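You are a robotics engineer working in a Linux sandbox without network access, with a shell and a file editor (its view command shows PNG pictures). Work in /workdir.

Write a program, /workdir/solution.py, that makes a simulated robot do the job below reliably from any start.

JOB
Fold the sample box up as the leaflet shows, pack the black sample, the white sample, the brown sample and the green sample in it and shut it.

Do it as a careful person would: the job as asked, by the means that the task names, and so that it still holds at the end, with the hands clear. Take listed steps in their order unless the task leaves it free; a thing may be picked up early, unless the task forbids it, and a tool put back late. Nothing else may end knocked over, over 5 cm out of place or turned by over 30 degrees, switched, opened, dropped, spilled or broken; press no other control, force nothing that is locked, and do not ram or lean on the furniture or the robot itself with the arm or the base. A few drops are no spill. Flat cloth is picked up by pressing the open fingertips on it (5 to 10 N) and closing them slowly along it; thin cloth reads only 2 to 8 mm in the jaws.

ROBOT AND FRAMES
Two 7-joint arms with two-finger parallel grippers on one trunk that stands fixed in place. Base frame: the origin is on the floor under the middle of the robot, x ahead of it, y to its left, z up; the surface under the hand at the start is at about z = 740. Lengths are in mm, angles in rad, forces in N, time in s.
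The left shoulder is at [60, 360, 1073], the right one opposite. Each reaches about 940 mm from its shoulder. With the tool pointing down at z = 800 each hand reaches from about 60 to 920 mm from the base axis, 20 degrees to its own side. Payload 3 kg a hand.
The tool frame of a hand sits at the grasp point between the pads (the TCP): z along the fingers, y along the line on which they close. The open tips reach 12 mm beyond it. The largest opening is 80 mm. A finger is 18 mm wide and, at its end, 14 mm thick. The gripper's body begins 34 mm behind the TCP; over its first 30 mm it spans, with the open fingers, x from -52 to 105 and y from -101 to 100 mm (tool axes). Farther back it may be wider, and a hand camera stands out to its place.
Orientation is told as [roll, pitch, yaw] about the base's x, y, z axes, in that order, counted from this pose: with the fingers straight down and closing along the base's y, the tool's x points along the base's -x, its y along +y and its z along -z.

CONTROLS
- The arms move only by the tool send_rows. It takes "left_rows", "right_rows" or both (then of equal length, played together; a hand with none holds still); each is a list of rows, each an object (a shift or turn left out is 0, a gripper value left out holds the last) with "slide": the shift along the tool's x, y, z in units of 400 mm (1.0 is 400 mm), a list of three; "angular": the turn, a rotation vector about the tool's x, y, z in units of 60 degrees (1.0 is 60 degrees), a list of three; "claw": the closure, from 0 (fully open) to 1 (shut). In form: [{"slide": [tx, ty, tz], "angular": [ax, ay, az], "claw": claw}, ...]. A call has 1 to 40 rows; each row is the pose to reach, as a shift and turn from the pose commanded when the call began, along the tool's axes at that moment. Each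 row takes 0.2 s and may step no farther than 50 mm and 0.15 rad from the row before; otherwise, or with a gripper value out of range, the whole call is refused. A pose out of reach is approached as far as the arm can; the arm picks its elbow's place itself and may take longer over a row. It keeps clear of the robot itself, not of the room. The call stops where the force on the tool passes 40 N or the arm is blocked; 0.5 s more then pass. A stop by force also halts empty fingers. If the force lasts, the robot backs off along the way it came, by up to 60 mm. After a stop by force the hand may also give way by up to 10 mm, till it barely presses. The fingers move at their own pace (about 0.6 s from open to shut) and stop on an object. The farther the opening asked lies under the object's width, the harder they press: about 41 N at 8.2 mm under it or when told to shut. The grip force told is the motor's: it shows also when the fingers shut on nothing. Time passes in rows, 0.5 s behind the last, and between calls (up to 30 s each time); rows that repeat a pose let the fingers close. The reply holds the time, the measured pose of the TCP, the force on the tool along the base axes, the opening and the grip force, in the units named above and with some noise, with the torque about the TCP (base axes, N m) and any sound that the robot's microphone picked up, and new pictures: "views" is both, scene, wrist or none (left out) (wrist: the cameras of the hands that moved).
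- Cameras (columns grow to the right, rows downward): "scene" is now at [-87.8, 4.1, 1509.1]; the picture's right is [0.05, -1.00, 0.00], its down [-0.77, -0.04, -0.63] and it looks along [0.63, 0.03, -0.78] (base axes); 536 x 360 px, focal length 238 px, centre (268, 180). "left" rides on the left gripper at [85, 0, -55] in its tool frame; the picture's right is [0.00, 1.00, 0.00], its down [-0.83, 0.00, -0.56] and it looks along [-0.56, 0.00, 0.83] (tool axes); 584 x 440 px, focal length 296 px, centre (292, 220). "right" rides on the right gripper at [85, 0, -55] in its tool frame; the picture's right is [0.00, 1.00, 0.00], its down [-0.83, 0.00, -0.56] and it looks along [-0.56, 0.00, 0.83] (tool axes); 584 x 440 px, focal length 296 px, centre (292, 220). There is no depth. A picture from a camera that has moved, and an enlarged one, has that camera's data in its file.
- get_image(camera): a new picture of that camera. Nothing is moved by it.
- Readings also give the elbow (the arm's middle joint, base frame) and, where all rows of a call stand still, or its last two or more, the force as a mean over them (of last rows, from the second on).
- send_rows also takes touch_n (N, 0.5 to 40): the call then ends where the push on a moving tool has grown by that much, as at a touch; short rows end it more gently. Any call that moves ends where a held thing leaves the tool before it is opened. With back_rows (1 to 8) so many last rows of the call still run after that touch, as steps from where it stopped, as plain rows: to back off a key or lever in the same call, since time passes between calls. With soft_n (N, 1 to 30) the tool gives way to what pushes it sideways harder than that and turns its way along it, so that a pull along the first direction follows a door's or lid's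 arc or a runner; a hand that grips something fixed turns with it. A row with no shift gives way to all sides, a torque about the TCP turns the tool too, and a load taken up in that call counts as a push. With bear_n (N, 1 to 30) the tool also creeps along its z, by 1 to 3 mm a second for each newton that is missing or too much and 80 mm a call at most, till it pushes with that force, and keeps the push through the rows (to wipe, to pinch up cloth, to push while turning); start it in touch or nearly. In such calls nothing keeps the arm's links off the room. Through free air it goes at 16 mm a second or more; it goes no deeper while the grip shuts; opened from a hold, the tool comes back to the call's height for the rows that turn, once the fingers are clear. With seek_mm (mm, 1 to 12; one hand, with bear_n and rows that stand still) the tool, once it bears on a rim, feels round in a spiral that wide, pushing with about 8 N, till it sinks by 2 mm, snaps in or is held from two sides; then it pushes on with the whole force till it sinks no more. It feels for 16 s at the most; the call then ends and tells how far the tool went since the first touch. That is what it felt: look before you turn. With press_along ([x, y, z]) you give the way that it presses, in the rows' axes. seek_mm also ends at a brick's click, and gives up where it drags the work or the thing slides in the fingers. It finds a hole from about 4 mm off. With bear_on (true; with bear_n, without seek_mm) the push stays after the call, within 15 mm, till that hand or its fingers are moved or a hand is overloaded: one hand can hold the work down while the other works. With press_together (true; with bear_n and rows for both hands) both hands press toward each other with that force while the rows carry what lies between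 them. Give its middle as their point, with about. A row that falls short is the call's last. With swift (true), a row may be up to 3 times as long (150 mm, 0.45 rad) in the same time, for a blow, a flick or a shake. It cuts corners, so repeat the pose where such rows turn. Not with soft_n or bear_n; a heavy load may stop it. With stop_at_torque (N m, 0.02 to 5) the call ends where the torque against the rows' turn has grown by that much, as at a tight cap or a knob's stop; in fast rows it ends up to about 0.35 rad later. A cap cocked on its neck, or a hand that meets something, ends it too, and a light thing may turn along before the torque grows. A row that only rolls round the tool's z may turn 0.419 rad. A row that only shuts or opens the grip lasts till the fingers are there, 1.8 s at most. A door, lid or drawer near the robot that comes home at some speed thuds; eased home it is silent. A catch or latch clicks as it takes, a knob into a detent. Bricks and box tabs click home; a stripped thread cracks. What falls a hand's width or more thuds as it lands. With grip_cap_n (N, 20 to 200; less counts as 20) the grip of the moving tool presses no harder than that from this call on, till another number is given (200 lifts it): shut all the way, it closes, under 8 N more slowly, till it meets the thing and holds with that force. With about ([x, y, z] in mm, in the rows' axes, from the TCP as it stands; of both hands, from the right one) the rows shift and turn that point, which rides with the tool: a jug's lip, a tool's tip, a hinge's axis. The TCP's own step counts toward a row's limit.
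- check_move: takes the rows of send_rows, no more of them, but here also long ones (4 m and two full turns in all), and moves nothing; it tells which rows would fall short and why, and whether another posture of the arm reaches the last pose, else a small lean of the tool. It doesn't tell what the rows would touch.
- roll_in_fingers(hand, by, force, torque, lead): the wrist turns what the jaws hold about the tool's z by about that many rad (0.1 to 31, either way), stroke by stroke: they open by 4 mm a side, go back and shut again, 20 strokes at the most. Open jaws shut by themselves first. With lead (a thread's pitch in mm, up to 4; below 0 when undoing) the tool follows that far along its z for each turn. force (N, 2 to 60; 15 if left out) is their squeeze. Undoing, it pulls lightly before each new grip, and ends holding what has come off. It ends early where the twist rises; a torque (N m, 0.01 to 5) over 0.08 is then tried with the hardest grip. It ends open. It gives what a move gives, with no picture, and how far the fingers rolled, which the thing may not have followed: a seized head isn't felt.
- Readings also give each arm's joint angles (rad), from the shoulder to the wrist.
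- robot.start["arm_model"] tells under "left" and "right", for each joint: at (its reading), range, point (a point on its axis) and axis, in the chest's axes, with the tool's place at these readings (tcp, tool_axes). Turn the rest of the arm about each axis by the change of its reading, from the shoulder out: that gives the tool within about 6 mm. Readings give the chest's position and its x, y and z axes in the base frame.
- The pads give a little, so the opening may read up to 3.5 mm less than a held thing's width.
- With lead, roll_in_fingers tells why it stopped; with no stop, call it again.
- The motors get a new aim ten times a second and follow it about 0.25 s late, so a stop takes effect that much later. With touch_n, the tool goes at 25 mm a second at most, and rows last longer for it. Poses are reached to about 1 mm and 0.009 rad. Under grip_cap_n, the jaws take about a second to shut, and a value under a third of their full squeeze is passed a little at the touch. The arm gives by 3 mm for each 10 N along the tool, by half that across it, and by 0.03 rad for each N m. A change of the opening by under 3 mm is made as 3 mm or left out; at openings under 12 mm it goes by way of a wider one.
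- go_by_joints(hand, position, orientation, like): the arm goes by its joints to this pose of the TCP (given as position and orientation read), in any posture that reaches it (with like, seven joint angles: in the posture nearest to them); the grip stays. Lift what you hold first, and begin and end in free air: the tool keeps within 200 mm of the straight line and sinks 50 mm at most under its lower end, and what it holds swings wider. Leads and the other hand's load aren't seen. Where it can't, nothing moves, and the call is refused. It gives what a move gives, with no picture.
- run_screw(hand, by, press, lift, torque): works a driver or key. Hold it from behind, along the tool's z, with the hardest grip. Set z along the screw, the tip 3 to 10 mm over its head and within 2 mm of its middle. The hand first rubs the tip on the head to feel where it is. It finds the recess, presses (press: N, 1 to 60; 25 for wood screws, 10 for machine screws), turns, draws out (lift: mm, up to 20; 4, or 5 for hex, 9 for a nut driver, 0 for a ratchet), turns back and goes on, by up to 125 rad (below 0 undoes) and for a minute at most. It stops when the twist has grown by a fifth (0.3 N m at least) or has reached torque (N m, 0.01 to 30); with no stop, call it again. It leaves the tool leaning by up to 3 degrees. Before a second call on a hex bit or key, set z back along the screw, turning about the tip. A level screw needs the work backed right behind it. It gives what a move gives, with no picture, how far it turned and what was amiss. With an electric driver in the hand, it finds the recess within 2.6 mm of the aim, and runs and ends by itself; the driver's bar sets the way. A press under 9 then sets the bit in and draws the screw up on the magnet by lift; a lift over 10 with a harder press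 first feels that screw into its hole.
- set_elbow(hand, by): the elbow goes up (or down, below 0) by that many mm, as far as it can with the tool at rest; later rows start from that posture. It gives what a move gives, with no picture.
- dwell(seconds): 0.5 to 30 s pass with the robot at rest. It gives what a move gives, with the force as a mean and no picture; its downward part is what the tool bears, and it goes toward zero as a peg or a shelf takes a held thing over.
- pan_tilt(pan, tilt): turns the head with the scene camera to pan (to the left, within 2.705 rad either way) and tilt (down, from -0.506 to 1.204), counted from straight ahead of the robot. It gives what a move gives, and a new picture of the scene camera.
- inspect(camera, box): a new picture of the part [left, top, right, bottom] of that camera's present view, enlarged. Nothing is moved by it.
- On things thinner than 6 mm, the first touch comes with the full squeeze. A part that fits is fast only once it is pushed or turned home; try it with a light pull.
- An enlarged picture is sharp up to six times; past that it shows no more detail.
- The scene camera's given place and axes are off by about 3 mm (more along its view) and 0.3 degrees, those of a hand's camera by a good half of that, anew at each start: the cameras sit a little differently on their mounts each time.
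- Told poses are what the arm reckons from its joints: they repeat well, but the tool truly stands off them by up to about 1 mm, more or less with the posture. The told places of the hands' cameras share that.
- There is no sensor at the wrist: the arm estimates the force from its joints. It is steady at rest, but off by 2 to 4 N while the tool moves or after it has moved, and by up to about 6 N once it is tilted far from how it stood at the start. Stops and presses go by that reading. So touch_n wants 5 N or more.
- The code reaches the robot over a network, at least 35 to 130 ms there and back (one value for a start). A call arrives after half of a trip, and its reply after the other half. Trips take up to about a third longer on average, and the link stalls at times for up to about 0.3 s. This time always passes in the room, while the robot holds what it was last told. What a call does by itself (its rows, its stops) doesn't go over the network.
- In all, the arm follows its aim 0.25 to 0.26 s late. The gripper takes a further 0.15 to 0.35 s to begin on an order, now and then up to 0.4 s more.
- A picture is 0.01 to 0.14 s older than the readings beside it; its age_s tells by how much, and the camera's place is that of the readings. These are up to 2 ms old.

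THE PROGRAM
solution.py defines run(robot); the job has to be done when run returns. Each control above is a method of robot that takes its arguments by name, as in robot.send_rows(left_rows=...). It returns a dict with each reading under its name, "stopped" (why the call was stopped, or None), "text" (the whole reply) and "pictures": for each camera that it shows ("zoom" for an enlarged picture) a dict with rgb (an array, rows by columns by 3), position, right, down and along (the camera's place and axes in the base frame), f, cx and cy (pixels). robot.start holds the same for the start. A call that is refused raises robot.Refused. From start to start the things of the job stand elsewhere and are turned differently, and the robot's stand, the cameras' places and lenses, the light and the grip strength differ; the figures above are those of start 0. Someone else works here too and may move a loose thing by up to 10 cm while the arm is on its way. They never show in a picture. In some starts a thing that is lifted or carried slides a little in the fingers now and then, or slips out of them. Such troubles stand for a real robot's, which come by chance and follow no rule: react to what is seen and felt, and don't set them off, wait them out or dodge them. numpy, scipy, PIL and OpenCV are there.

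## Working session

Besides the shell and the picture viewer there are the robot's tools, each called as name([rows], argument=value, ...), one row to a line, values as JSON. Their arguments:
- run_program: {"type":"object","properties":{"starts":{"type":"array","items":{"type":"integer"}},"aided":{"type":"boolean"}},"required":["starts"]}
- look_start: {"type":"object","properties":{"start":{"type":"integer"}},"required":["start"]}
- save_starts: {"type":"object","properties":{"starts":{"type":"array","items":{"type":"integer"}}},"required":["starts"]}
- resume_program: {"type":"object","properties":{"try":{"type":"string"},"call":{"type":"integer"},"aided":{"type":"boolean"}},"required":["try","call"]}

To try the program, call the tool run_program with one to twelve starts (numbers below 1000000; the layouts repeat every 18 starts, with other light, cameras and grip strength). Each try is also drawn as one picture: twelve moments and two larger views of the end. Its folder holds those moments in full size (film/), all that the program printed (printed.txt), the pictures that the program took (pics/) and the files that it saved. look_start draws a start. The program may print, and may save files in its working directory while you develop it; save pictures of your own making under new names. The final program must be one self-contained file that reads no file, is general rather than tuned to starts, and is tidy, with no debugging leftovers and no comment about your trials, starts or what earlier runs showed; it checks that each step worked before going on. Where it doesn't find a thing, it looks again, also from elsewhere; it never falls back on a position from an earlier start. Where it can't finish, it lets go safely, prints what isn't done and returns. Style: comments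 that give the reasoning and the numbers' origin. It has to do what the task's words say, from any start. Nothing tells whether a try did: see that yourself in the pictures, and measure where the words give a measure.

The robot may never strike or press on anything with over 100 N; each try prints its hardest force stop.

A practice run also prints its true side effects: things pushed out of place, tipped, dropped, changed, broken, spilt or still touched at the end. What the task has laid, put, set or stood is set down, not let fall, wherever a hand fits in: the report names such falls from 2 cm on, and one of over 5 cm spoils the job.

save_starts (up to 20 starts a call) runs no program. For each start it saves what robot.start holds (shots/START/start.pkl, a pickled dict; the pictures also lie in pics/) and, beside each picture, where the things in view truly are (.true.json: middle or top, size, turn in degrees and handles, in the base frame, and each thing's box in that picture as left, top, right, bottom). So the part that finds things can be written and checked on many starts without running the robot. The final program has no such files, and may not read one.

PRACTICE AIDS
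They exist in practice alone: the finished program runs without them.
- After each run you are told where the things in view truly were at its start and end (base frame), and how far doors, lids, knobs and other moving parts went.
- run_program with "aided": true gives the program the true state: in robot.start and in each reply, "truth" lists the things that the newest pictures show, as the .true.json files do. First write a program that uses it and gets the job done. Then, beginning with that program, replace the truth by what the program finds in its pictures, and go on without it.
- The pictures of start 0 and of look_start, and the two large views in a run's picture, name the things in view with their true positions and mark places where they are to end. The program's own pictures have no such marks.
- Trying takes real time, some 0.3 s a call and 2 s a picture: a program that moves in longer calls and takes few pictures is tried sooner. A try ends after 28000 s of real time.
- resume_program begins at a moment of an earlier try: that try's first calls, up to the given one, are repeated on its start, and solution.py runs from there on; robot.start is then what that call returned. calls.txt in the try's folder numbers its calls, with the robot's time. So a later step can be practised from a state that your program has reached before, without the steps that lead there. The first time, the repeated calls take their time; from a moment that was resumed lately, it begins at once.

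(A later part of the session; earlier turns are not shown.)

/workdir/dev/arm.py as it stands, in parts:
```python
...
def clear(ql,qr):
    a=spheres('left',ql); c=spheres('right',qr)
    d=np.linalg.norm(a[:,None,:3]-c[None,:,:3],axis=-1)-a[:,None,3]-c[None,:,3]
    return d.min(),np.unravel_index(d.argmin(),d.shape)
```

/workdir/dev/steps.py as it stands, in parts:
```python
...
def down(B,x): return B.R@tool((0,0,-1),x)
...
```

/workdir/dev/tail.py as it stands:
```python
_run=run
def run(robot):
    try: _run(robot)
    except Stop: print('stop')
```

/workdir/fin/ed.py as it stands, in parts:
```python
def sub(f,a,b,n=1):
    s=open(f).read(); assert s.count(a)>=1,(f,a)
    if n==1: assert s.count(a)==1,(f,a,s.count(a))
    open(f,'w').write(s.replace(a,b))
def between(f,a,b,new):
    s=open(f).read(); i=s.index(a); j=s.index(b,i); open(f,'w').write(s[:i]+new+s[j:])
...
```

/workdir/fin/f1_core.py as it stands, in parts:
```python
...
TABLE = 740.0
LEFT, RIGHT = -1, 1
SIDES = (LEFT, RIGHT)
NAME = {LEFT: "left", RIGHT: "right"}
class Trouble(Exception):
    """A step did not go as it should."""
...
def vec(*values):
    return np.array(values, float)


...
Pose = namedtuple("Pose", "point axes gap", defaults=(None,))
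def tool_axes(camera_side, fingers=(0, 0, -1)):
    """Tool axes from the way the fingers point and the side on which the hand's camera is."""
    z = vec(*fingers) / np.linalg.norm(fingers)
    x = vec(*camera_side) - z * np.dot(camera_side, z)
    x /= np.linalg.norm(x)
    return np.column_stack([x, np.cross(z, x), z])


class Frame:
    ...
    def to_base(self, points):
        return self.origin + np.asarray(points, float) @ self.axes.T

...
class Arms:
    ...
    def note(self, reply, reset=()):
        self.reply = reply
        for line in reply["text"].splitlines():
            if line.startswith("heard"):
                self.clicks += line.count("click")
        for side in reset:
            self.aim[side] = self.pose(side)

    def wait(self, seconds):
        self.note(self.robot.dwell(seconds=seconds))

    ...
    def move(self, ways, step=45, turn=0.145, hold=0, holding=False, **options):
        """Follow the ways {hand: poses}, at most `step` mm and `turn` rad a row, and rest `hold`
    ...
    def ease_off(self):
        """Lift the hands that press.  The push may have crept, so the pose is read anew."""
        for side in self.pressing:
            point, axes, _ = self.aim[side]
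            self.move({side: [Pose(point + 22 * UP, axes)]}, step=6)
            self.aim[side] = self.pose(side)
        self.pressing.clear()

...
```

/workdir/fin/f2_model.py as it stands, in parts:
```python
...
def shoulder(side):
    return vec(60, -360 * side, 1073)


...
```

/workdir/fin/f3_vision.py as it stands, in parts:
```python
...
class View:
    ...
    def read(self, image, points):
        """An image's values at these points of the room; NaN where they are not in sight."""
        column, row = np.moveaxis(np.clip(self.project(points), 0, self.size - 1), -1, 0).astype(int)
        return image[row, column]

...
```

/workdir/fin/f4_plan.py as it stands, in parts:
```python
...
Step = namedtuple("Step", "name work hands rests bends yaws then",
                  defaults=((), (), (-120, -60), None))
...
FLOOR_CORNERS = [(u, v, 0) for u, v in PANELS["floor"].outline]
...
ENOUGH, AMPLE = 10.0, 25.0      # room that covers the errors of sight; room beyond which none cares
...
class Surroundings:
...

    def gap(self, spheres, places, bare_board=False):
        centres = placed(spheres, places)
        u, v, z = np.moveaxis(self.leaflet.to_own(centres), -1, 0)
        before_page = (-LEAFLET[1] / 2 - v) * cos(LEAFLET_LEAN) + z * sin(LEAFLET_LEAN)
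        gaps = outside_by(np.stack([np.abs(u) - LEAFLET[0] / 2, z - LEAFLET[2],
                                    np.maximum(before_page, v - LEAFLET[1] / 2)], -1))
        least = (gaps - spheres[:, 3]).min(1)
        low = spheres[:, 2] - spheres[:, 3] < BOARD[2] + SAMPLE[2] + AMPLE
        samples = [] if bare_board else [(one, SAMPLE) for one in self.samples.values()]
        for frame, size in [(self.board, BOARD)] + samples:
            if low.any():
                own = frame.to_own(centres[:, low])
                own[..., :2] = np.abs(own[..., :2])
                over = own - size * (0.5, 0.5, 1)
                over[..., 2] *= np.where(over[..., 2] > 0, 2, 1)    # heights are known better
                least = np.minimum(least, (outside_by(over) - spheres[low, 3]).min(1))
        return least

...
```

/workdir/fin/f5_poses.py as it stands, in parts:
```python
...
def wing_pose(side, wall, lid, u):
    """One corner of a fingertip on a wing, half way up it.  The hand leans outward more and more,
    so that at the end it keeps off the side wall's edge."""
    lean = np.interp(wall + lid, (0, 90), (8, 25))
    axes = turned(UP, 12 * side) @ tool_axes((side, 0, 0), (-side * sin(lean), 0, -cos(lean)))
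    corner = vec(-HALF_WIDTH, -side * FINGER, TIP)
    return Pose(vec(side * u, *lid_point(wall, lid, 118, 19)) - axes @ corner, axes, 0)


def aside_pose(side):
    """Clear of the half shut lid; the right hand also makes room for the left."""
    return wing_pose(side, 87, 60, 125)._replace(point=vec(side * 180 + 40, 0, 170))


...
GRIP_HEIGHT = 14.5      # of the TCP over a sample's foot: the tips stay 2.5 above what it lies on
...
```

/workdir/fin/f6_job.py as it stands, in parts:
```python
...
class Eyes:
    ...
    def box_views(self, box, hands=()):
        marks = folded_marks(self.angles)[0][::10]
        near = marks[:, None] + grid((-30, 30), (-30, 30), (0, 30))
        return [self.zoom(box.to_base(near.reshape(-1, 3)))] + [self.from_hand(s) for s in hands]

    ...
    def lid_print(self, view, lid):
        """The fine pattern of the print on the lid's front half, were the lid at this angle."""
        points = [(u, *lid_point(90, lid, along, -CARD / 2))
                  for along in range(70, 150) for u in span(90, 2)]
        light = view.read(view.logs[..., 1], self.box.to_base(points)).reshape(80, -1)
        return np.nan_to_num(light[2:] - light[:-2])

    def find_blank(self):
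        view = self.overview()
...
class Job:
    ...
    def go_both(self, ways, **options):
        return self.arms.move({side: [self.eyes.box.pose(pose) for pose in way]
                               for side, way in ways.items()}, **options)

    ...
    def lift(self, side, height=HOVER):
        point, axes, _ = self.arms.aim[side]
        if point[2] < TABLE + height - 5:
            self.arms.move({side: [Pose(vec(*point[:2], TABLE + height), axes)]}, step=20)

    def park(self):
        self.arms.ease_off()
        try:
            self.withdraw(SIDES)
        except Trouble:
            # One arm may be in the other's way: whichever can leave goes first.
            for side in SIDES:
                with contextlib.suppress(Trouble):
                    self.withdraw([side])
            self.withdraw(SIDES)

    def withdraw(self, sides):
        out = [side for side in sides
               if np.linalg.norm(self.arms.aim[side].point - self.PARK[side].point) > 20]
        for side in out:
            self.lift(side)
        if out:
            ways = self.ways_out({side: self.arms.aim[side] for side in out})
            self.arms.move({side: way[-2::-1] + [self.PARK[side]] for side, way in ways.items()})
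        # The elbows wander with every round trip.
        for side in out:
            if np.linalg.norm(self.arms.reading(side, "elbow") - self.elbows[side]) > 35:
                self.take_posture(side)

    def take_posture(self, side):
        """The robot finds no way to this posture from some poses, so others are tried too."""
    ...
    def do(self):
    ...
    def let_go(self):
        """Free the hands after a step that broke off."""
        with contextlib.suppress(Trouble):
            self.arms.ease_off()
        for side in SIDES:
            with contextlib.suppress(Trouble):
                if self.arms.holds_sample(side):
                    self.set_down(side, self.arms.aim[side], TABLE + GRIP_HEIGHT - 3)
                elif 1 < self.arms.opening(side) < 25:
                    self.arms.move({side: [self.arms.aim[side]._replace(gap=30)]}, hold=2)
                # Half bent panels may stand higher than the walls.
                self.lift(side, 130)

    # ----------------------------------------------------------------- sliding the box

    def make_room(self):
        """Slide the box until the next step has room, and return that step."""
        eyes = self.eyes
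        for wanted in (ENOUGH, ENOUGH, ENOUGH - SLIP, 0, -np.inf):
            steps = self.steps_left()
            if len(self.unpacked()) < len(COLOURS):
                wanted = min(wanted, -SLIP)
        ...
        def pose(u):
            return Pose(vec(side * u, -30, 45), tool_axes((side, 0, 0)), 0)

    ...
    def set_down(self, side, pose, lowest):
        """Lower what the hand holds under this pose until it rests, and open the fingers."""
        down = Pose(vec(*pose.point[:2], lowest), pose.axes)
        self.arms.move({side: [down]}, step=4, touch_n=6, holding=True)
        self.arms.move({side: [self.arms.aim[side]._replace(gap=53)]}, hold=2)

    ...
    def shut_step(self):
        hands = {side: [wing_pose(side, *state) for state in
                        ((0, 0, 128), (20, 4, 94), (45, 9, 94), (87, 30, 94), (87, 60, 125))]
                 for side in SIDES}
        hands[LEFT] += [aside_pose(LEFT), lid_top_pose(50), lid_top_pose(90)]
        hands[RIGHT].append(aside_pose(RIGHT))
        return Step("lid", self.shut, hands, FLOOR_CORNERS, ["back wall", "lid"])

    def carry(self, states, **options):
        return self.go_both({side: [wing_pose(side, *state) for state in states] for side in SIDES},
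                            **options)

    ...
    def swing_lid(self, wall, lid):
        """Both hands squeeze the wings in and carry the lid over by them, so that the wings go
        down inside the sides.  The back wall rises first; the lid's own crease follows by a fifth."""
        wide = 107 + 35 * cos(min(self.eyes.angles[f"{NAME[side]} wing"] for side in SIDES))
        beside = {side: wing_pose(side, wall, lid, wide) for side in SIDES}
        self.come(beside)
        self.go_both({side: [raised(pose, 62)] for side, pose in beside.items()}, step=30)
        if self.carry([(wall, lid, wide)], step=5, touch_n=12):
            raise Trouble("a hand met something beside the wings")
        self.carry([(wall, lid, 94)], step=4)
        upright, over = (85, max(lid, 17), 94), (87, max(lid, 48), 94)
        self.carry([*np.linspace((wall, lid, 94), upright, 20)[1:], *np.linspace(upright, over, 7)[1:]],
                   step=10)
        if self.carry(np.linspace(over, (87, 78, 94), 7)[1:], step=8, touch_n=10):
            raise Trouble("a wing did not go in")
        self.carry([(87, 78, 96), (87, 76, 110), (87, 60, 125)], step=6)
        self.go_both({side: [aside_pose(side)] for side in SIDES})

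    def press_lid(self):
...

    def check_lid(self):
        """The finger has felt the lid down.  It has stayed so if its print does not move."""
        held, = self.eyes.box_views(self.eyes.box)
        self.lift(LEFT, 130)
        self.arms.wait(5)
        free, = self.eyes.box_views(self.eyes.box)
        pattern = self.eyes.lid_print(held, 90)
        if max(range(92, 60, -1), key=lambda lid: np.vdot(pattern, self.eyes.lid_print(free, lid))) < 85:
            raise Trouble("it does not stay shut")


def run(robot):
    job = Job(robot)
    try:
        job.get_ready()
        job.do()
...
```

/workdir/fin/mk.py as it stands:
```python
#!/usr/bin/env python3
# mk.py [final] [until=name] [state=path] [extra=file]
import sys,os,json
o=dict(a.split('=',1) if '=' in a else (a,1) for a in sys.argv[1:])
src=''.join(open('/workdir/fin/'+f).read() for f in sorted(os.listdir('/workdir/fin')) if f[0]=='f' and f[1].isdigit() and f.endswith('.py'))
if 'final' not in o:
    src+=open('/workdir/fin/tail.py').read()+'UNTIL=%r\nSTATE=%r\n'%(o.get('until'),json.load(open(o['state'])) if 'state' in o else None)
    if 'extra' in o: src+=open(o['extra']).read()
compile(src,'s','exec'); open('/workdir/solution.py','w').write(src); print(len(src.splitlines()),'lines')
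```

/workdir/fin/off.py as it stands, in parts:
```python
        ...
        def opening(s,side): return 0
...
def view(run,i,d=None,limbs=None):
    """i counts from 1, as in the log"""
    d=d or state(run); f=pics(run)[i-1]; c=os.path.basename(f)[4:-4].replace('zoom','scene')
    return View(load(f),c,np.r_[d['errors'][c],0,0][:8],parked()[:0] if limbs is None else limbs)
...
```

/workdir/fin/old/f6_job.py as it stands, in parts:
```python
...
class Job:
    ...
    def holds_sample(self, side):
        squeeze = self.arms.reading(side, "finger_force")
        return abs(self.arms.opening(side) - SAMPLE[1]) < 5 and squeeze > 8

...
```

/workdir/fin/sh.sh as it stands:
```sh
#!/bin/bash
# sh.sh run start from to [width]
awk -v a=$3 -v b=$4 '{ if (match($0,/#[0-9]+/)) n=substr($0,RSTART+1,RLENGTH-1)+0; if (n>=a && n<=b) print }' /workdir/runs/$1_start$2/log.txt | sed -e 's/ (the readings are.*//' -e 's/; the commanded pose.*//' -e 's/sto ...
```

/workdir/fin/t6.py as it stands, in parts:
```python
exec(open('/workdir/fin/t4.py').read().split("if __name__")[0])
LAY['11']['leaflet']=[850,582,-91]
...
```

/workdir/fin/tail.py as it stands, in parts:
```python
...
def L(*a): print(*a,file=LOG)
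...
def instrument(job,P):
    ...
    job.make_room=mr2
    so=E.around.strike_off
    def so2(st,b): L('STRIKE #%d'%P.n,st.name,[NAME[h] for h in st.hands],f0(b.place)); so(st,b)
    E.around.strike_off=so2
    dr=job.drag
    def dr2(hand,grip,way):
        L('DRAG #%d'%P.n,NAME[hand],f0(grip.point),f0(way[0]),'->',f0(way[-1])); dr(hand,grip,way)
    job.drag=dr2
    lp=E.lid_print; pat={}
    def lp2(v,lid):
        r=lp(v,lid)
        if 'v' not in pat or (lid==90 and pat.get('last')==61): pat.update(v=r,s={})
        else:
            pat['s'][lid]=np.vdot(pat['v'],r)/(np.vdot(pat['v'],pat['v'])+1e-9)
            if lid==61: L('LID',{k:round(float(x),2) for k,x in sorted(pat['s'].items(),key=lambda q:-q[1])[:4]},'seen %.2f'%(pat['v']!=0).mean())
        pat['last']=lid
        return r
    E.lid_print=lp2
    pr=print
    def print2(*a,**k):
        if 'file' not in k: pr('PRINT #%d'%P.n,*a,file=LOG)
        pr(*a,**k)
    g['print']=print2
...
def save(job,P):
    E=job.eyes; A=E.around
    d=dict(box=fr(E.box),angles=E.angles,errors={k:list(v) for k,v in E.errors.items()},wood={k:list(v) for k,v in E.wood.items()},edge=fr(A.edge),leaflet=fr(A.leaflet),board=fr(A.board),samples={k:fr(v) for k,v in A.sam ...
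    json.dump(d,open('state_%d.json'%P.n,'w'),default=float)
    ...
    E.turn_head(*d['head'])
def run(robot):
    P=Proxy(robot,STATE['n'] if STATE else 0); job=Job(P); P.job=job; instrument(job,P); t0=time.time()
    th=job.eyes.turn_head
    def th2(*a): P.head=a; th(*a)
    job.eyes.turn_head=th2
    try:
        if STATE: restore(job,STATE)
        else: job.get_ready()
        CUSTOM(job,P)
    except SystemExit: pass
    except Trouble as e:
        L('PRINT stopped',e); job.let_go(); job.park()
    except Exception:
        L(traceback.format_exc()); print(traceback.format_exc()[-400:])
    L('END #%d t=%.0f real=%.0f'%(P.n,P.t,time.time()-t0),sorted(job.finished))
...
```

```bash
cd /workdir/fin; cp f5_poses.py old/f5_081.py; cp f6_job.py old/f6_081.py; cp f4_plan.py old/f4_081.py; nproc; python3 - <<'E'
import sys; sys.path.insert(0,'/workdir/fin')
from ed import *
sub(O,'''    """One corner of a fingertip on a wing, half way up it.  The hand leans outward more and more,
    so that at the end it keeps off the side wall's edge."""''','''    """One corner of a fingertip on a wing, half way up it.  The hand leans outward more and more,
    so that the finger keeps off the lid's edge while its corner tucks the wing in."""''')
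sub(O,'''    return wing_pose(side, 87, 60, 125)._replace(point=vec(side * 180 + 40, 0, 170))''','''    return Pose(vec(side * 180 + 40, -10, 150), tool_axes((side, 0, 0)), 0)''')
sub(J,'''((0, 0, 128), (20, 4, 94), (45, 9, 94), (87, 30, 94), (87, 60, 125))]''','''((0, 0, 128), (20, 4, 94), (45, 9, 94), (87, 30, 94), (87, 76, 110))]''')
sub(J,'''        return Step("lid", self.shut, hands, FLOOR_CORNERS, ["back wall", "lid"])''','''        # With the box turned farther, one wrist comes too close to its shoulder.
        return Step("lid", self.shut, hands, FLOOR_CORNERS, ["back wall", "lid"], (-104, -76))''')
sub(J,'''        self.carry([(87, 78, 96), (87, 76, 110), (87, 60, 125)], step=6)
        self.go_both({side: [aside_pose(side)] for side in SIDES})''','''        self.carry([(87, 78, 96), (87, 76, 110)], step=6)
        self.go_both({side: [aside_pose(side)] for side in SIDES}, step=12)''')
sub(J,'''            for side in SIDES:
                with contextlib.suppress(Trouble):
                    self.withdraw([side])
            self.withdraw(SIDES)
''','''            for side in SIDES * 2:
                with contextlib.suppress(Trouble):
                    self.withdraw([side])
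            for side in filter(self.is_out, SIDES):
                self.unwind(side)

    def is_out(self, side):
        return np.linalg.norm(self.arms.aim[side].point - self.PARK[side].point) > 20

    def unwind(self, side):
        """An arm with a joint at its end gets away by its joints alone.  On such a way the hand
        may sink by 50, so it first rises as far as it can."""
        with contextlib.suppress(Trouble):
            self.lift(side, 280)
        if self.arms.pose(side).point[2] < TABLE + 115:
            raise Trouble(f"the {NAME[side]} arm is stuck")
        self.take_posture(side)
''')
sub(J,'''        out = [side for side in sides
               if np.linalg.norm(self.arms.aim[side].point - self.PARK[side].point) > 20]
''','''        out = list(filter(self.is_out, sides))
''')
between(J,'''        """Free the hands after a step that broke off."""''','''    # ----------------------------------------------------------------- sliding''','''        """Free the hands after a step that broke off.  One that pins goes last: without it, a bent
        panel would push the box away from the other."""
        for side in sorted(SIDES, key=lambda side: side in self.arms.pressing):
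            with contextlib.suppress(Trouble):
                if side in self.arms.pressing:
                    self.arms.ease_off()
                elif self.arms.holds_sample(side):
                    self.set_down(side, self.arms.aim[side], TABLE + GRIP_HEIGHT - 3)
                elif 1 < self.arms.opening(side) < 25:
                    self.arms.move({side: [self.arms.aim[side]._replace(gap=30)]}, hold=2)
                # Half bent panels may stand higher than the walls.
                self.lift(side, 130)

''')
E
cat ed.py; grep -n "def let_go" -A22 f6_job.py; ./mk.py >/dev/null; (for n in 0 1 2 3 4 5 6 7 8 9 10 11 12 13 14 15 16 17; do echo $n; done) | xargs -P 6 -n 1 python3 t6.py 2>&1 | sort -n | sed -e 's/ n[0-9]* r/ r/g' -e 's/ \+/ /g' | cut -c1-330
```

```text
2
def sub(f,a,b,n=1):
    s=open(f).read(); assert s.count(a)>=1,(f,a)
    if n==1: assert s.count(a)==1,(f,a,s.count(a))
    open(f,'w').write(s.replace(a,b))
def between(f,a,b,new):
    s=open(f).read(); i=s.index(a); j=s.index(b,i); open(f,'w').write(s[:i]+new+s[j:])
C,M,V,P,O,J='f1_core.py f2_model.py f3_vision.py f4_plan.py f5_poses.py f6_job.py'.split()
380:    def let_go(self):
381-        """Free the hands after a step that broke off.  One that pins goes last: without it, a bent
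382-        panel would push the box away from the other."""
383-        for side in sorted(SIDES, key=lambda side: side in self.arms.pressing):
384-            with contextlib.suppress(Trouble):
385-                if side in self.arms.pressing:
386-                    self.arms.ease_off()
387-                elif self.arms.holds_sample(side):
388-                    self.set_down(side, self.arms.aim[side], TABLE + GRIP_HEIGHT - 3)
389-                elif 1 < self.arms.opening(side) < 25:
390-                    self.arms.move({side: [self.arms.aim[side]._replace(gap=30)]}, hold=2)
391-                # Half bent panels may stand higher than the walls.
392-                self.lift(side, 130)
393-
394-    # ----------------------------------------------------------------- sliding the box
395-
396-    def make_room(self):
397-        """Slide the box until the next step has room, and return that step."""
398-        eyes = self.eyes
399-        for wanted in (ENOUGH, ENOUGH, ENOUGH - SLIP, 0, -np.inf):
400-            steps = self.steps_left()
401-            if len(self.unpacked()) < len(COLOURS):
402-                wanted = min(wanted, -SLIP)
0 [507.0, 115.0, 32.0] l=r-15; right side: r@-104,10 ->[ 517 95 -100] r6; r=r-45; f=l-216; flap: l@-104,10 ->[ 397 155 -106] r9; f=r336; black sample: l@-104,10 ->[447 25 -88] r14 20s
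1 [475.0, 21.0, -78.0] l=l-15; r=r-15; f=r-216; flap: l@-104,10 ->[415 -19 -84] r5; f=l336 7s
2 [479.0, 182.0, -101.0] l=l-15; r=r-15; left ears: l@-104,10 ->[449 52 -83] r26; f=r-216; f=l336 7s
3 [504.0, 85.0, -96.0] l=l-15; right side: l@-104,10 ->[ 464 65 -102] r17; r=r-45; f=l-216; flap: l@-104,10 ->[404 75 -90] r24; f=l336 11s
4 [528.0, 37.0, -85.0] l=l-15; r=r-15; left ears: l@-104,10 ->[ 448 47 -109] r7; f=l-216; f=r336; right wing: l@-104,10 ->[408 7 -79] r7; black sample: l@-104,10 ->[408 -53 -85] r14 16s
5 [479.0, 236.0, -106.0] l=l-15; r=r-15; left ears: l@-104,10 ->[ 549 176 -106] r41; f=l-216; flap: l@-104,10 ->[389 156 -82] r12; f=l336; black sample: l@-104,10 ->[ 499 156 -100] r16 16s
6 [568.0, 156.0, -97.0] l=l-15; r=r-15; f=l-216; flap: l@-104,10 ->[438 156 -97] r14; f=l336; black sample: l@-104,10 ->[508 56 -85] r14 11s
7 [602.0, 211.0, -92.0] l=l-15; r=r-45; right ears: l@-104,10 ->[562 171 -92] r9; f=l-216; flap: l@-104,10 ->[ 442 271 -110] r7; f=l336; black sample: l@-104,10 ->[512 171 -98] r5 14s
8 [525.0, 168.0, -84.0] l=l-15; right side: l@-104,10 ->[ 575 208 -114] r6; r=r-15; f=l-216; flap: l@-104,10 ->[ 385 248 -102] r27; f=l336; black sample: l@-104,10 ->[425 138 -84] r30 15s
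9 [544.0, 128.0, -74.0] l=l-15; right side: l@-104,10 ->[494 128 -80] r2; r=r-45; f=r-216; flap: l@-104,10 ->[354 178 -98] r25; f=l336; black sample: l@-104,10 ->[534 78 -98] r16 16s
10 [567.0, 161.0, -87.0] l=l-15; r=r-45; f=r-216; flap: l@-104,10 ->[ 447 241 -111] r16; f=l336; black sample: l@-104,10 ->[457 161 -93] r37 10s
11 [594.0, 144.0, -67.0] l=l-15; right side: l@-104,10 ->[574 164 -97] r6; r=r-45; f=l-216; flap: l@-104,10 ->[ 444 204 -103] r35; f=l336; black sample: l@-104,10 ->[454 194 -91] r67 17s
12 [401.0, -12.0, -84.0] l=l-15; r=r-45; front wall: l@-104,10 ->[ 471 58 -114] r15; f=l-216; f=r336; left wing: l@-104,10 ->[371 -42 -84] r34 11s
13 [498.0, 56.0, -88.0] l=l-15; r=r20; f=r-216; flap: l@-104,10 ->[408 36 -82] r40; f=l336 6s
14 [504.0, 33.0, -96.0] l=l-15; r=r-15; front wall: l@-104,10 ->[ 494 53 -114] r19; f=l-216; f=r336; right wing: l@-104,10 ->[494 53 -96] r19 11s
15 [459.0, 91.0, -112.0] l=l-15; r=r-15; front wall: l@-104,10 ->[439 21 -70] r13; f=r-216; f=l336; black sample: l@-104,10 ->[439 21 -88] r43 11s
16 [426.0, 20.0, -92.0] l=l-15; r=r-45; f=l-216; flap: l@-104,10 ->[386 20 -92] r44; f=r336 6s
17 [443.0, 110.0, -98.0] l=l-15; r=r-15; left ears: l@-104,10 ->[463 60 -80] r26; f=r-216; f=l336; right wing: l@-104,10 ->[423 60 -74] r29; black sample: l@-104,10 ->[523 50 -98] r10 8s
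```

```bash
cd /workdir/fin; python3 - <<'E'
import sys; sys.path.insert(0,'/workdir/fin')
from ed import *
sub(C,'''        for side in self.pressing:
            point, axes, _ = self.aim[side]''','''        while self.pressing:
            side = self.pressing.pop()
            point, axes, _ = self.aim[side]''')
sub(C,'''            self.aim[side] = self.pose(side)
        self.pressing.clear()
''','''            self.aim[side] = self.pose(side)
''')
E
ls ../runs/080_start45/state_4*; cat > xs/lidbusy.py <<'E'
def CUSTOM(job,P):
    job.busy_with=job.shut_step(); job.let_go(); job.do()
E
./mk.py state=/workdir/runs/080_start45/state_420.json extra=xs/lidbusy.py; cat mk.py
```

```text
../runs/080_start45/state_400.json
../runs/080_start45/state_419.json
#!/usr/bin/env python3
# mk.py [final] [until=name] [state=path] [extra=file]
import sys,os,json
o=dict(a.split('=',1) if '=' in a else (a,1) for a in sys.argv[1:])
src=''.join(open('/workdir/fin/'+f).read() for f in sorted(os.listdir('/workdir/fin')) if f[0]=='f' and f[1].isdigit() and f.endswith('.py'))
if 'final' not in o:
    src+=open('/workdir/fin/tail.py').read()+'UNTIL=%r\nSTATE=%r\n'%(o.get('until'),json.load(open(o['state'])) if 'state' in o else None)
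    if 'extra' in o: src+=open(o['extra']).read()
compile(src,'s','exec'); open('/workdir/solution.py','w').write(src); print(len(src.splitlines()),'lines')Traceback (most recent call last):
  File "/workdir/fin/./mk.py", line 7, in <module>
    src+=open('/workdir/fin/tail.py').read()+'UNTIL=%r\nSTATE=%r\n'%(o.get('until'),json.load(open(o['state'])) if 'state' in o else None)
                                                                                              ~~~~^^^^^^^^^^^^
FileNotFoundError: [Errno 2] No such file or directory: '/workdir/runs/080_start45/state_420.json'
```

resume_program(try="080_start45", call=433, aided=true)

```text
start 45: the program crashed; ended at 780 s after 1 calls; force stops 0; side effects: none; picture: runs/081_start45/film.png
truly, at the start (base frame, mm): sample box middle [543.0, 128.0, 741.0], turned -74.0 degrees; sample middle [562.0, -82.0, 762.0], turned -112.0 degrees; sample box inside top [545.0, 129.0, 743.0], turned -74.0 degrees; sample middle [633.0, -116.0, 762.0], turned -119.0 degrees; sample middle [703.0, -150.0, 762.0], turned -117.0 degrees; sample middle [774.0, -183.0, 762.0], turned -110.0 degrees; sample box left side middle [510.0, 247.0, 741.0], turned to 0.0 degrees (shut 90.0, open 0.0); sample box left front ear middle [409.0, 218.0, 741.0], turned to -0.0 degrees (shut 90.0, open 0.0); sample board middle [668.0, -133.0, 746.0], turned -115.0 degrees; sample box front wall middle [444.0, 100.0, 741.0], turned to -0.0 degrees (shut 90.0, open 0.0); sample box wall top middle [420.0, 94.0, 741.0], turned to -0.0 degrees (shut 90.0, open 0.0); sample box inner wall middle [397.0, 87.0, 741.0], turned to 0.0 degrees (shut 90.0, open 0.0); sample box left back ear middle [609.0, 275.0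, 741.0], turned to 0.0 degrees (shut 90.0, open 0.0); sample box back wall middle [643.0, 157.0, 741.0], turned to -0.0 degrees (shut 90.0, open 0.0); sample box right side middle [577.0, 10.0, 741.0], turned to 0.0 degrees (shut 90.0, open 0.0); sample box right front ear middle [476.0, -19.0, 741.0], turned to -0.0 degrees (shut 90.0, open 0.0)
truly, at the end (base frame, mm): sample box middle [434.0, 57.0, 741.0], turned -73.0 degrees; sample middle [402.0, 90.0, 753.0], turned -73.0 degrees; sample box inside top [435.0, 57.0, 743.0], turned -73.0 degrees; sample middle [424.0, 12.0, 753.0], turned -73.0 degrees; sample middle [466.0, 111.0, 753.0], turned -74.0 degrees; sample middle [490.0, 31.0, 753.0], turned -74.0 degrees; sample box left lid wing middle [406.0, 150.0, 792.0], turned to 87.5 degrees (shut 90.0, open 0.0); sample box left side middle [404.0, 154.0, 763.0], turned to 90.0 degrees (shut 90.0, open 0.0); sample box lid middle [441.0, 59.0, 807.0], turned to 72.4 degrees (shut 90.0, open 0.0); sample box lid flap middle [369.0, 37.0, 812.0], turned to 100.3 degrees (shut 90.0, open 0.0); sample box left front ear middle [337.0, 105.0, 763.0], turned to 89.6 degrees (shut 90.0, open 0.0); sample box left back ear middle [486.0, 153.0, 763.0], turned to 90.0 degrees (shut 90.0, open 0.0); sample box wall top middle [358.0, 34.0, 785.0], turned to 80.0 degrees (shut 90.0, open 0.0); sample box inner wall middle [362.0, 35.0, 765.0], turned to 98.9 degrees (shut 90.0, open 0.0); sample box front wall middle [355.0, 33.0, 763.0], turned to 89.4 degrees (shut 90.0, open 0.0); sample box back wall middle [511.0, 80.0, 763.0], turned to 90.6 degrees (shut 90.0, open 0.0)
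truly, parts that move: sample box left side turns from 90 (shut) to 0 (open) degrees: 0 at the start, 0 to 142.4 on the way, 90 at the end; sample box left front ear turns from 90 (shut) to 0 (open) degrees: -0 at the start, -18.2 to 144.6 on the way, 89.6 at the end; sample box front wall turns from 90 (shut) to 0 (open) degrees: -0 at the start, -0 to 90.6 on the way, 89.4 at the end; sample box wall top turns from 90 (shut) to 0 (open) degrees: -0 at the start, -0 to 98.3 on the way, 80 at the end; sample box inner wall turns from 90 (shut) to 0 (open) degrees: 0 at the start, 0 to 110.5 on the way, 98.9 at the end; sample box left back ear turns from 90 (shut) to 0 (open) degrees: 0 at the start, -18.2 to 149 on the way, 90 at the end; sample box back wall turns from 90 (shut) to 0 (open) degrees: -0 at the start, -0.9 to 90.6 on the way, 90.6 at the end; sample box right side turns from 90 (shut) to 0 (open) degrees: 0 at the start, 0 to 142.2 on the way, 88.6 at the end
Traceback (most recent call last):
  File "solution.py", line 2078, in run
    else: job.get_ready()
          ~~~~~~~~~~~~~^^
  File "solution.py", line 1291, in get_ready
    self.arms.move({side: [Pose(vec(440, -340 * side, TABLE + 280), pointing_down(60 * side), 0)]
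    ~~~~~~~~~~~~~~^^^^^^^^^^^^^^^^^^^^^^^^^^^^^^^^^^^^^^^^^^^^^^^^^^^^^^^^^^^^^^^^^^^^^^^^^^^^^^^
  File "solution.py", line 239, in move
    raise OutOfReach("a hand cannot reach its place")
<run_path>.OutOfReach: a hand cannot reach its place

During handling of the above exception, another exception occurred:

Traceback (most recent call last):
  File "solution.py", line 2082, in run
    L('PRINT stopped',e); job.let_go(); job.park()
                                        ~~~~~~~~^^
  File "solution.py", line 1217, in park
    self.withdraw(SIDES)
    ~~~~~~~~~~~~~^^^^^^^
  File "solution.py", line 1243, in withdraw
    ways = self.ways_out({side: self.arms.aim[side] for side in out})
  File "solution.py", line 1196, in ways_out
    ways = {side: self.way_out(side, pose) for side, pose in poses.items()}
                  ~~~~~~~~~~~~^^^^^^^^^^^^
  File "solution.py", line 1189, in way_out
    room = self.eyes.around.gap(np.vstack(leg), np.zeros((1, 3)))[0]
           ~~~~~~~~~~~~~~~~~~~~^^^^^^^^^^^^^^^^^^^^^^^^^^^^^^^^^^
  File "solution.py", line 777, in gap
    u, v, z = np.moveaxis(self.leaflet.to_own(centres), -1, 0)
                          ^^^^^^^^^^^^^^^^^^^
AttributeError: 'NoneType' object has no attribute 'to_own'
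```

```bash
cd /workdir/fin; python3 - <<'E'
import sys; sys.path.insert(0,'/workdir/fin')
from ed import *
sub(P,'''    def gap(self, spheres, places, bare_board=False):
''','''    def gap(self, spheres, places, bare_board=False):
        if not (self.leaflet and self.board):
            return np.full(len(places), AMPLE)
''')
E
./mk.py state=/workdir/runs/080_start45/state_419.json extra=xs/lidbusy.py
```

```text
2092 lines
```

resume_program(try="080_start45", call=433, aided=true)

```text
start 45: the program ran to its end; ended at 851 s after 34 calls; force stops 0; side effects: none; picture: runs/082_start45/film.png
truly, at the start (base frame, mm): sample box middle [543.0, 128.0, 741.0], turned -74.0 degrees; sample middle [562.0, -82.0, 762.0], turned -112.0 degrees; sample box inside top [545.0, 129.0, 743.0], turned -74.0 degrees; sample middle [633.0, -116.0, 762.0], turned -119.0 degrees; sample middle [703.0, -150.0, 762.0], turned -117.0 degrees; sample middle [774.0, -183.0, 762.0], turned -110.0 degrees; sample box left side middle [510.0, 247.0, 741.0], turned to 0.0 degrees (shut 90.0, open 0.0); sample box left front ear middle [409.0, 218.0, 741.0], turned to -0.0 degrees (shut 90.0, open 0.0); sample board middle [668.0, -133.0, 746.0], turned -115.0 degrees; sample box front wall middle [444.0, 100.0, 741.0], turned to -0.0 degrees (shut 90.0, open 0.0); sample box wall top middle [420.0, 94.0, 741.0], turned to -0.0 degrees (shut 90.0, open 0.0); sample box inner wall middle [397.0, 87.0, 741.0], turned to 0.0 degrees (shut 90.0, open 0.0); sample box left back ear middle [609.0, 275.0, 741.0], turned to 0.0 degrees (shut 90.0, open 0.0); sample box back wall middle [643.0, 157.0, 741.0], turned to -0.0 degrees (shut 90.0, open 0.0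); sample box right side middle [577.0, 10.0, 741.0], turned to 0.0 degrees (shut 90.0, open 0.0); sample box right front ear middle [476.0, -19.0, 741.0], turned to -0.0 degrees (shut 90.0, open 0.0)
truly, at the end (base frame, mm): sample box middle [433.0, 56.0, 741.0], turned -73.0 degrees; sample box inside top [435.0, 57.0, 743.0], turned -73.0 degrees; box leaflet middle [750.0, 543.0, 873.0], turned -101.0 degrees; sample box left side middle [404.0, 154.0, 763.0], turned to 90.0 degrees (shut 90.0, open 0.0); sample box left lid wing middle [407.0, 151.0, 764.0], turned to 87.5 degrees (shut 90.0, open 0.0); sample box left back ear middle [486.0, 153.0, 763.0], turned to 90.0 degrees (shut 90.0, open 0.0)
truly, parts that move: sample box left side turns from 90 (shut) to 0 (open) degrees: 0 at the start, 0 to 90 on the way, 90 at the end; sample box left front ear turns from 90 (shut) to 0 (open) degrees: -0 at the start, -0 to -0 on the way, -0 at the end; sample box front wall turns from 90 (shut) to 0 (open) degrees: -0 at the start, -0 to 89.4 on the way, 89.4 at the end; sample box wall top turns from 90 (shut) to 0 (open) degrees: -0 at the start, -0 to 80 on the way, 80 at the end; sample box inner wall turns from 90 (shut) to 0 (open) degrees: 0 at the start, 0 to 98.9 on the way, 98.9 at the end; sample box left back ear turns from 90 (shut) to 0 (open) degrees: 0 at the start, 0 to 90.1 on the way, 90 at the end; sample box back wall turns from 90 (shut) to 0 (open) degrees: -0 at the start, -0 to 90.6 on the way, 90.6 at the end; sample box right side turns from 90 (shut) to 0 (open) degrees: 0 at the start, 0 to 89.4 on the way, 89.4 at the end
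```

```bash
cd /workdir/fin; ./sh.sh 082 45 0 2000 200; head -8 ../runs/082_start45/joints.txt
```

```text
  #421 781 17  L(-94.1,-5.4,154.2) F(-1,-1,0) w0.0 R(219.5,2.3,168.9) F(0,2,-0) w0.0  left hand out of reach, (row 1: joint 5, 6 at its end (1 is at the shoulder); short by 10.0 mm and 0.087 rad)
  #422 782 14  L(-94.4,-5.6,154.3) F(-1,0,-0) w0.0  left hand out of reach, (row 1: joint 5, 6 at its end (1 is at the shoulder); short by 10.0 mm and 0.087 rad)
  #423 785 12  R(579.9,-213.1,189.2) F(-1,2,-1) w0.0  
  #424 786 14  L(-95.7,-6.8,153.9) F(-1,-0,1) w0.0  left hand out of reach, (row 1: joint 5, 6 at its end (1 is at the shoulder); short by 9.0 mm and 0.087 rad)
  #425 787 7  L(-95.6,-6.7,157.1) F(-2,-1,1) w0.0  left hand out of reach, (row 1: joint 5, 6 at its end (1 is at the shoulder); short by 15.0 mm and 0.0 rad)
  #426 792 go_by  {hand: left} L(-492.1,113.7,189.2) F(0,0,0) w0.0 R(579.4,-212.3,189.3) F(-0,3,0) w0.0  
 LOOK #427 p2 share (0.72) (433.0,55.3,-73.4) err (-1.0,-1.7,-0.4) fw 90/89, wt 80/80, iw 99/99, bw 91/91, lid 39/72, flap 100/100, ls 88/90, lfe 90, lbe 88/90, lw 55/88, rs 88/89, rfe 90, rbe 88, rw 
 AROUND p3 leaflet (751,540,-100) (750,543,-101) board (653,-132,-114) edge (281,100,0) samples  ()
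STEP #429 t=792 lid [left, right] room 5
  #430 799 20  L(-142.8,-18.7,129.0) F(0,1,1) w0.0 R(143.9,-20.6,129.8) F(-1,2,-2) w0.0  
 LOOK #437 p10 share (0.70,0.68) (433.1,56.2,-73.0) err (-0.9,-0.8,-0.0) fw 90/89, wt 80/80, iw 99/99, bw 91/91, lid 39/72, flap 100/100, ls 88/90, lfe 90, lbe 88/90, lw 55/88, rs 88/89, rfe 90, rbe 8
  #438 801 1  L(-142.3,-19.7,129.0) F(0,1,1) w0.0 R(143.6,-21.3,129.4) F(-2,1,-2) w0.0  
  #439 802 1 {touch_n: 12} L(-142.3,-19.6,129.0) F(0,1,1) w0.0 R(143.7,-21.2,129.5) F(-2,1,-2) w0.0  
  #440 804 9  L(-109.5,-19.1,129.0) F(-1,2,1) w0.0 R(110.5,-21.2,129.6) F(3,2,-0) w0.0  
  #441 810 25  L(-109.7,-22.8,120.8) F(-0,1,0) w0.0 R(110.8,-24.1,121.5) F(0,2,2) w0.0  
  #442 814 12 {touch_n: 10} L(-109.6,-44.8,62.8) F(-3,2,2) w0.0 R(110.1,-46.1,63.0) F(-1,2,0) w0.0  
  #443 815 4  L(-124.7,-43.8,67.3) F(-1,1,1) w0.0 R(126.8,-45.3,66.9) F(-1,1,0) w0.0  
  #444 818 11  L(-138.6,-8.3,150.3) F(-0,2,0) w0.0 R(220.4,-10.8,149.7) F(-0,0,-0) w0.0  
  #445 819 2  L(-54.7,-4.3,143.4) F(-2,2,-0) w0.0  
  #446 822 11  L(-54.1,-30.3,98.6) F(-1,1,0) w0.0  
  #447 825 11 {touch_n: 10} L(-53.6,-37.5,53.7) F(-0,2,4) w0.0  
  #448 836 dwell  {seconds: 10} L(-53.8,-37.4,53.1) F(-0,2,3) w0.0 R(220.6,-10.2,150.2) F(-1,2,-0) w0.0  
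  #450 837 4  L(-54.0,-37.3,129.7) F(-0,1,0) w0.0  
  #451 843 dwell  {seconds: 5} L(-53.6,-37.4,129.7) F(-0,0,0) w0.0 R(220.6,-10.2,150.2) F(-0,2,-0) w0.0  
LID {90: 0.08, 63: 0.05, 62: 0.04, 87: 0.03} seen 0.56
  #453 851 16  L(-490.2,115.7,190.7) F(-0,2,-1) w0.0 R(580.6,-212.7,190.3) F(1,2,-2) w0.0  
END #453 t=851 real=73 [black sample, brown sample, flap, front wall, green sample, left ears, left side, left wing, lid, right ears, right side, right wing, white sample]
421 (0.407,0.265,0.030,2.215,-2.875,-0.567,1.993) (-1.103,0.824,1.403,2.370,-0.555,0.801,-1.374)
422 (0.438,0.265,0.002,2.213,-2.876,-0.572,2.000) (-1.103,0.824,1.403,2.370,-0.555,0.801,-1.374)
423 (0.438,0.267,0.002,2.213,-2.876,-0.572,2.000) (-2.428,0.702,1.817,2.658,-0.895,0.927,-0.939)
424 (0.489,0.260,-0.045,2.220,-2.876,-0.569,2.004) (-2.426,0.700,1.817,2.658,-0.897,0.927,-0.937)
425 (0.496,0.255,-0.052,2.218,-2.876,-0.576,2.005) (-2.426,0.700,1.817,2.658,-0.897,0.927,-0.937)
426 (-2.445,0.661,1.833,2.662,-0.862,0.892,-0.965) (-2.426,0.700,1.817,2.658,-0.897,0.927,-0.937)
430 (-1.478,0.515,1.550,2.939,-0.600,0.154,-0.845) (-0.885,0.768,1.272,2.449,-0.560,0.586,-1.257)
438 (-1.482,0.510,1.555,2.944,-0.599,0.145,-0.836) (-0.880,0.771,1.271,2.443,-0.562,0.593,-1.264)
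```

```bash
cd /workdir/fin; grep -h "^LID" ../runs/080_start*/log.txt ../runs/079*/log.txt ../runs/07[0-8]*/log.txt | cut -c1-90; ls ../runs/082_start45/pics/*.png | tail -4; python3 - <<'E'
from PIL import Image
import glob
f=sorted(glob.glob('/workdir/runs/082_start45/pics/*.png'))[-2:]
im=[Image.open(x).convert('RGB') for x in f]
W=sum(i.width for i in im); H=max(i.height for i in im)
o=Image.new('RGB',(W,H)); x=0
for i in im: o.paste(i,(x,0)); x+=i.width
o.thumbnail((1400,700)); o.save('/workdir/pics/a.png'); print(o.size)
E
```

```text
LID {90: 0.75, 91: 0.2, 89: 0.18, 82: 0.06} seen 0.63
LID {90: 0.72, 89: 0.28, 91: 0.19, 81: 0.06} seen 0.62
LID {90: 0.9, 91: 0.35, 89: 0.21, 82: 0.07} seen 0.64
LID {90: 0.93, 89: 0.36, 91: 0.35, 76: 0.08} seen 0.67
LID {90: 0.86, 91: 0.27, 89: 0.17, 67: 0.04} seen 0.27
LID {90: 0.84, 91: 0.39, 75: 0.06, 82: 0.06} seen 0.55
LID {90: 0.71, 91: 0.2, 89: 0.18, 82: 0.07} seen 0.56
LID {90: 0.77, 91: 0.34, 89: 0.32, 75: 0.06} seen 0.61
LID {90: 0.59, 89: 0.1, 83: 0.05, 91: 0.04} seen 0.49
LID {90: 0.95, 91: 0.34, 89: 0.32, 76: 0.12} seen 0.56
../runs/082_start45/pics/500_left.png
../runs/082_start45/pics/501_right.png
../runs/082_start45/pics/514_zoom.png
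../runs/082_start45/pics/517_zoom.png
(1072, 360)
```

View /workdir/pics/a.png

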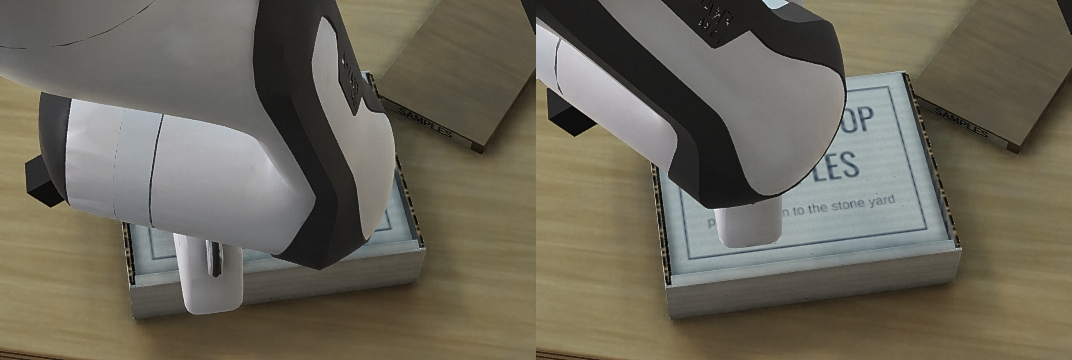

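```bash
cd /workdir/fin; python3 - <<'E'
import sys; sys.path.insert(0,'/workdir/fin')
from ed import *
sub(J,'''        light = view.read(view.logs[..., 1], self.box.to_base(points)).reshape(80, -1)
        return np.nan_to_num(light[2:] - light[:-2])
''','''        light = view.read(view.logs[..., 1], self.box.to_base(points)).reshape(80, -1)
        pattern = np.nan_to_num(light[2:] - light[:-2])
        return pattern / (np.linalg.norm(pattern) + 1e-9)
''')
between(J,'''    def check_lid(self):''','''

def run(robot):''','''    def check_lid(self):
        """The finger has felt the lid down.  It has stayed so if its print does not move.  The
        arm may hide the print from one camera, so all three are asked."""
        eyes = self.eyes
        held = [eyes.lid_print(view, 90) for view in eyes.box_views(eyes.box, SIDES)]
        self.lift(LEFT, 130)
        self.arms.wait(5)
        views = eyes.box_views(eyes.box, SIDES)

        def agreement(lid):
            return np.vdot(held, [eyes.lid_print(view, lid) for view in views])

        if max(range(92, 60, -1), key=agreement) < 85:
            raise Trouble("it does not stay shut")
''')
between('tail.py','''    lp=E.lid_print; pat={}''','''    pr=print''','''    lp=E.lid_print; pat={}
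    def lp2(v,lid):
        r=lp(v,lid); c=v.camera
        if c not in pat or (lid==90 and pat[c]['last']==61): pat[c]=dict(v=r,s={})
        else:
            pat[c]['s'][lid]=np.vdot(pat[c]['v'],r)
            if lid==61: L('LID',c,{k:round(float(x),2) for k,x in sorted(pat[c]['s'].items(),key=lambda q:-q[1])[:4]},'seen %.2f'%(pat[c]['v']!=0).mean())
        pat[c]['last']=lid
        return r
    E.lid_print=lp2
''')
E
cat > xs/lidchk.py <<'E'
def CUSTOM(job,P):
    job.press_lid(); job.check_lid()
E
./mk.py state=/workdir/runs/080_start45/state_419.json extra=xs/lidchk.py; sed -n 455,460p ../runs/082_start45/calls.txt | cut -c1-100
```

```text
2098 lines
455 809.8 s send_rows
456 813.7 s send_rows
457 815.1 s send_rows
458 818.0 s send_rows
459 819.2 s send_rows
460 822.0 s send_rows
```

resume_program(try="082_start45", call=458, aided=false)

```text
start 45: the program ran to its end; ended at 847 s after 13 calls; force stops 0; side effects: none; picture: runs/083_start45/film.png
truly, at the start (base frame, mm): sample box middle [543.0, 128.0, 741.0], turned -74.0 degrees; sample middle [562.0, -82.0, 762.0], turned -112.0 degrees; sample box inside top [545.0, 129.0, 743.0], turned -74.0 degrees; sample middle [633.0, -116.0, 762.0], turned -119.0 degrees; sample middle [703.0, -150.0, 762.0], turned -117.0 degrees; sample middle [774.0, -183.0, 762.0], turned -110.0 degrees; sample box left side middle [510.0, 247.0, 741.0], turned to 0.0 degrees (shut 90.0, open 0.0); sample box left front ear middle [409.0, 218.0, 741.0], turned to -0.0 degrees (shut 90.0, open 0.0); sample board middle [668.0, -133.0, 746.0], turned -115.0 degrees; sample box front wall middle [444.0, 100.0, 741.0], turned to -0.0 degrees (shut 90.0, open 0.0); sample box wall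 top middle [420.0, 94.0, 741.0], turned to -0.0 degrees (shut 90.0, open 0.0); sample box inner wall middle [397.0, 87.0, 741.0], turned to 0.0 degrees (shut 90.0, open 0.0); sample box left back ear middle [609.0, 275.0, 741.0], turned to 0.0 degrees (shut 90.0, open 0.0); sample box back wall middle [643.0, 157.0, 741.0], turned to -0.0 degrees (shut 90.0, open 0.0); sample box right side middle [577.0, 10.0, 741.0], turned to 0.0 degrees (shut 90.0, open 0.0); sample box right front ear middle [476.0, -19.0, 741.0], turned to -0.0 degrees (shut 90.0, open 0.0)
truly, at the end (base frame, mm): sample box inside top [435.0, 57.0, 743.0], turned -73.0 degrees; sample box wall top middle [358.0, 34.0, 785.0], turned to 80.0 degrees (shut 90.0, open 0.0); sample box lid middle [438.0, 58.0, 781.0], turned to 92.1 degrees (shut 90.0, open 0.0); sample box left lid wing middle [407.0, 151.0, 764.0], turned to 87.5 degrees (shut 90.0, open 0.0); sample box left side middle [404.0, 154.0, 763.0], turned to 90.0 degrees (shut 90.0, open 0.0); sample box inner wall middle [362.0, 35.0, 765.0], turned to 98.9 degrees (shut 90.0, open 0.0); sample box lid flap middle [369.0, 37.0, 760.0], turned to 100.1 degrees (shut 90.0, open 0.0); sample box front wall middle [355.0, 33.0, 763.0], turned to 89.4 degrees (shut 90.0, open 0.0); sample box left back ear middle [486.0, 153.0, 763.0], turned to 90.0 degrees (shut 90.0, open 0.0); sample box back wall middle [511.0, 80.0, 763.0], turned to 90.6 degrees (shut 90.0, open 0.0); sample box right side middle [463.0, -41.0, 763.0], turned to 89.4 degrees (shut 90.0, open 0.0); sample box right lid wing middle [464.0, -36.0, 764.0], turned to 87.4 degrees (shut 90.0, open 0.0); sample board middle [668.0, -133.0, 746.0], turned -115.0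 degrees
truly, parts that move: sample box left side turns from 90 (shut) to 0 (open) degrees: 0 at the start, 0 to 90 on the way, 90 at the end; sample box left front ear turns from 90 (shut) to 0 (open) degrees: -0 at the start, -0 to 89.6 on the way, 89.6 at the end; sample box front wall turns from 90 (shut) to 0 (open) degrees: -0 at the start, -0 to 89.4 on the way, 89.4 at the end; sample box wall top turns from 90 (shut) to 0 (open) degrees: -0 at the start, -0 to 80 on the way, 80 at the end; sample box inner wall turns from 90 (shut) to 0 (open) degrees: 0 at the start, 0 to 98.9 on the way, 98.9 at the end; sample box left back ear turns from 90 (shut) to 0 (open) degrees: 0 at the start, 0 to 90 on the way, 90 at the end; sample box back wall turns from 90 (shut) to 0 (open) degrees: -0 at the start, -0 to 90.6 on the way, 90.6 at the end; sample box right side turns from 90 (shut) to 0 (open) degrees: 0 at the start, 0 to 89.4 on the way, 89.4 at the end
```

```bash
cd /workdir/fin; ./sh.sh 083 45 0 2000 200
```

```text
  #421 821 2  L(-56.1,-6.8,143.7) F(-0,2,0) w0.0  
  #422 825 11  L(-55.4,-32.4,99.0) F(-1,2,0) w0.0  
  #423 828 11 {touch_n: 10} L(-55.1,-40.0,53.8) F(-2,0,4) w0.0  
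  #424 838 dwell  {seconds: 10} L(-55.0,-40.0,53.0) F(-1,1,2) w0.0 R(220.5,-11.0,150.2) F(-1,1,0) w0.0  
  #428 841 4  L(-55.5,-39.4,129.8) F(-0,0,-1) w0.0  
  #429 846 dwell  {seconds: 5} L(-55.1,-39.6,129.9) F(0,0,-1) w0.0 R(220.4,-11.0,150.2) F(0,2,0) w0.0  
LID scene {64: 0.06, 90: 0.06, 75: 0.04, 74: 0.03} seen 0.56
LID left {88: 0.52, 87: 0.46, 89: 0.35, 78: 0.29} seen 0.22
LID right {90: 0.95, 89: 0.65, 91: 0.62, 88: 0.31} seen 0.01
END #432 t=846 real=47 [black sample, brown sample, flap, front wall, green sample, left ears, left side, left wing, right ears, right side, right wing, white sample]
```

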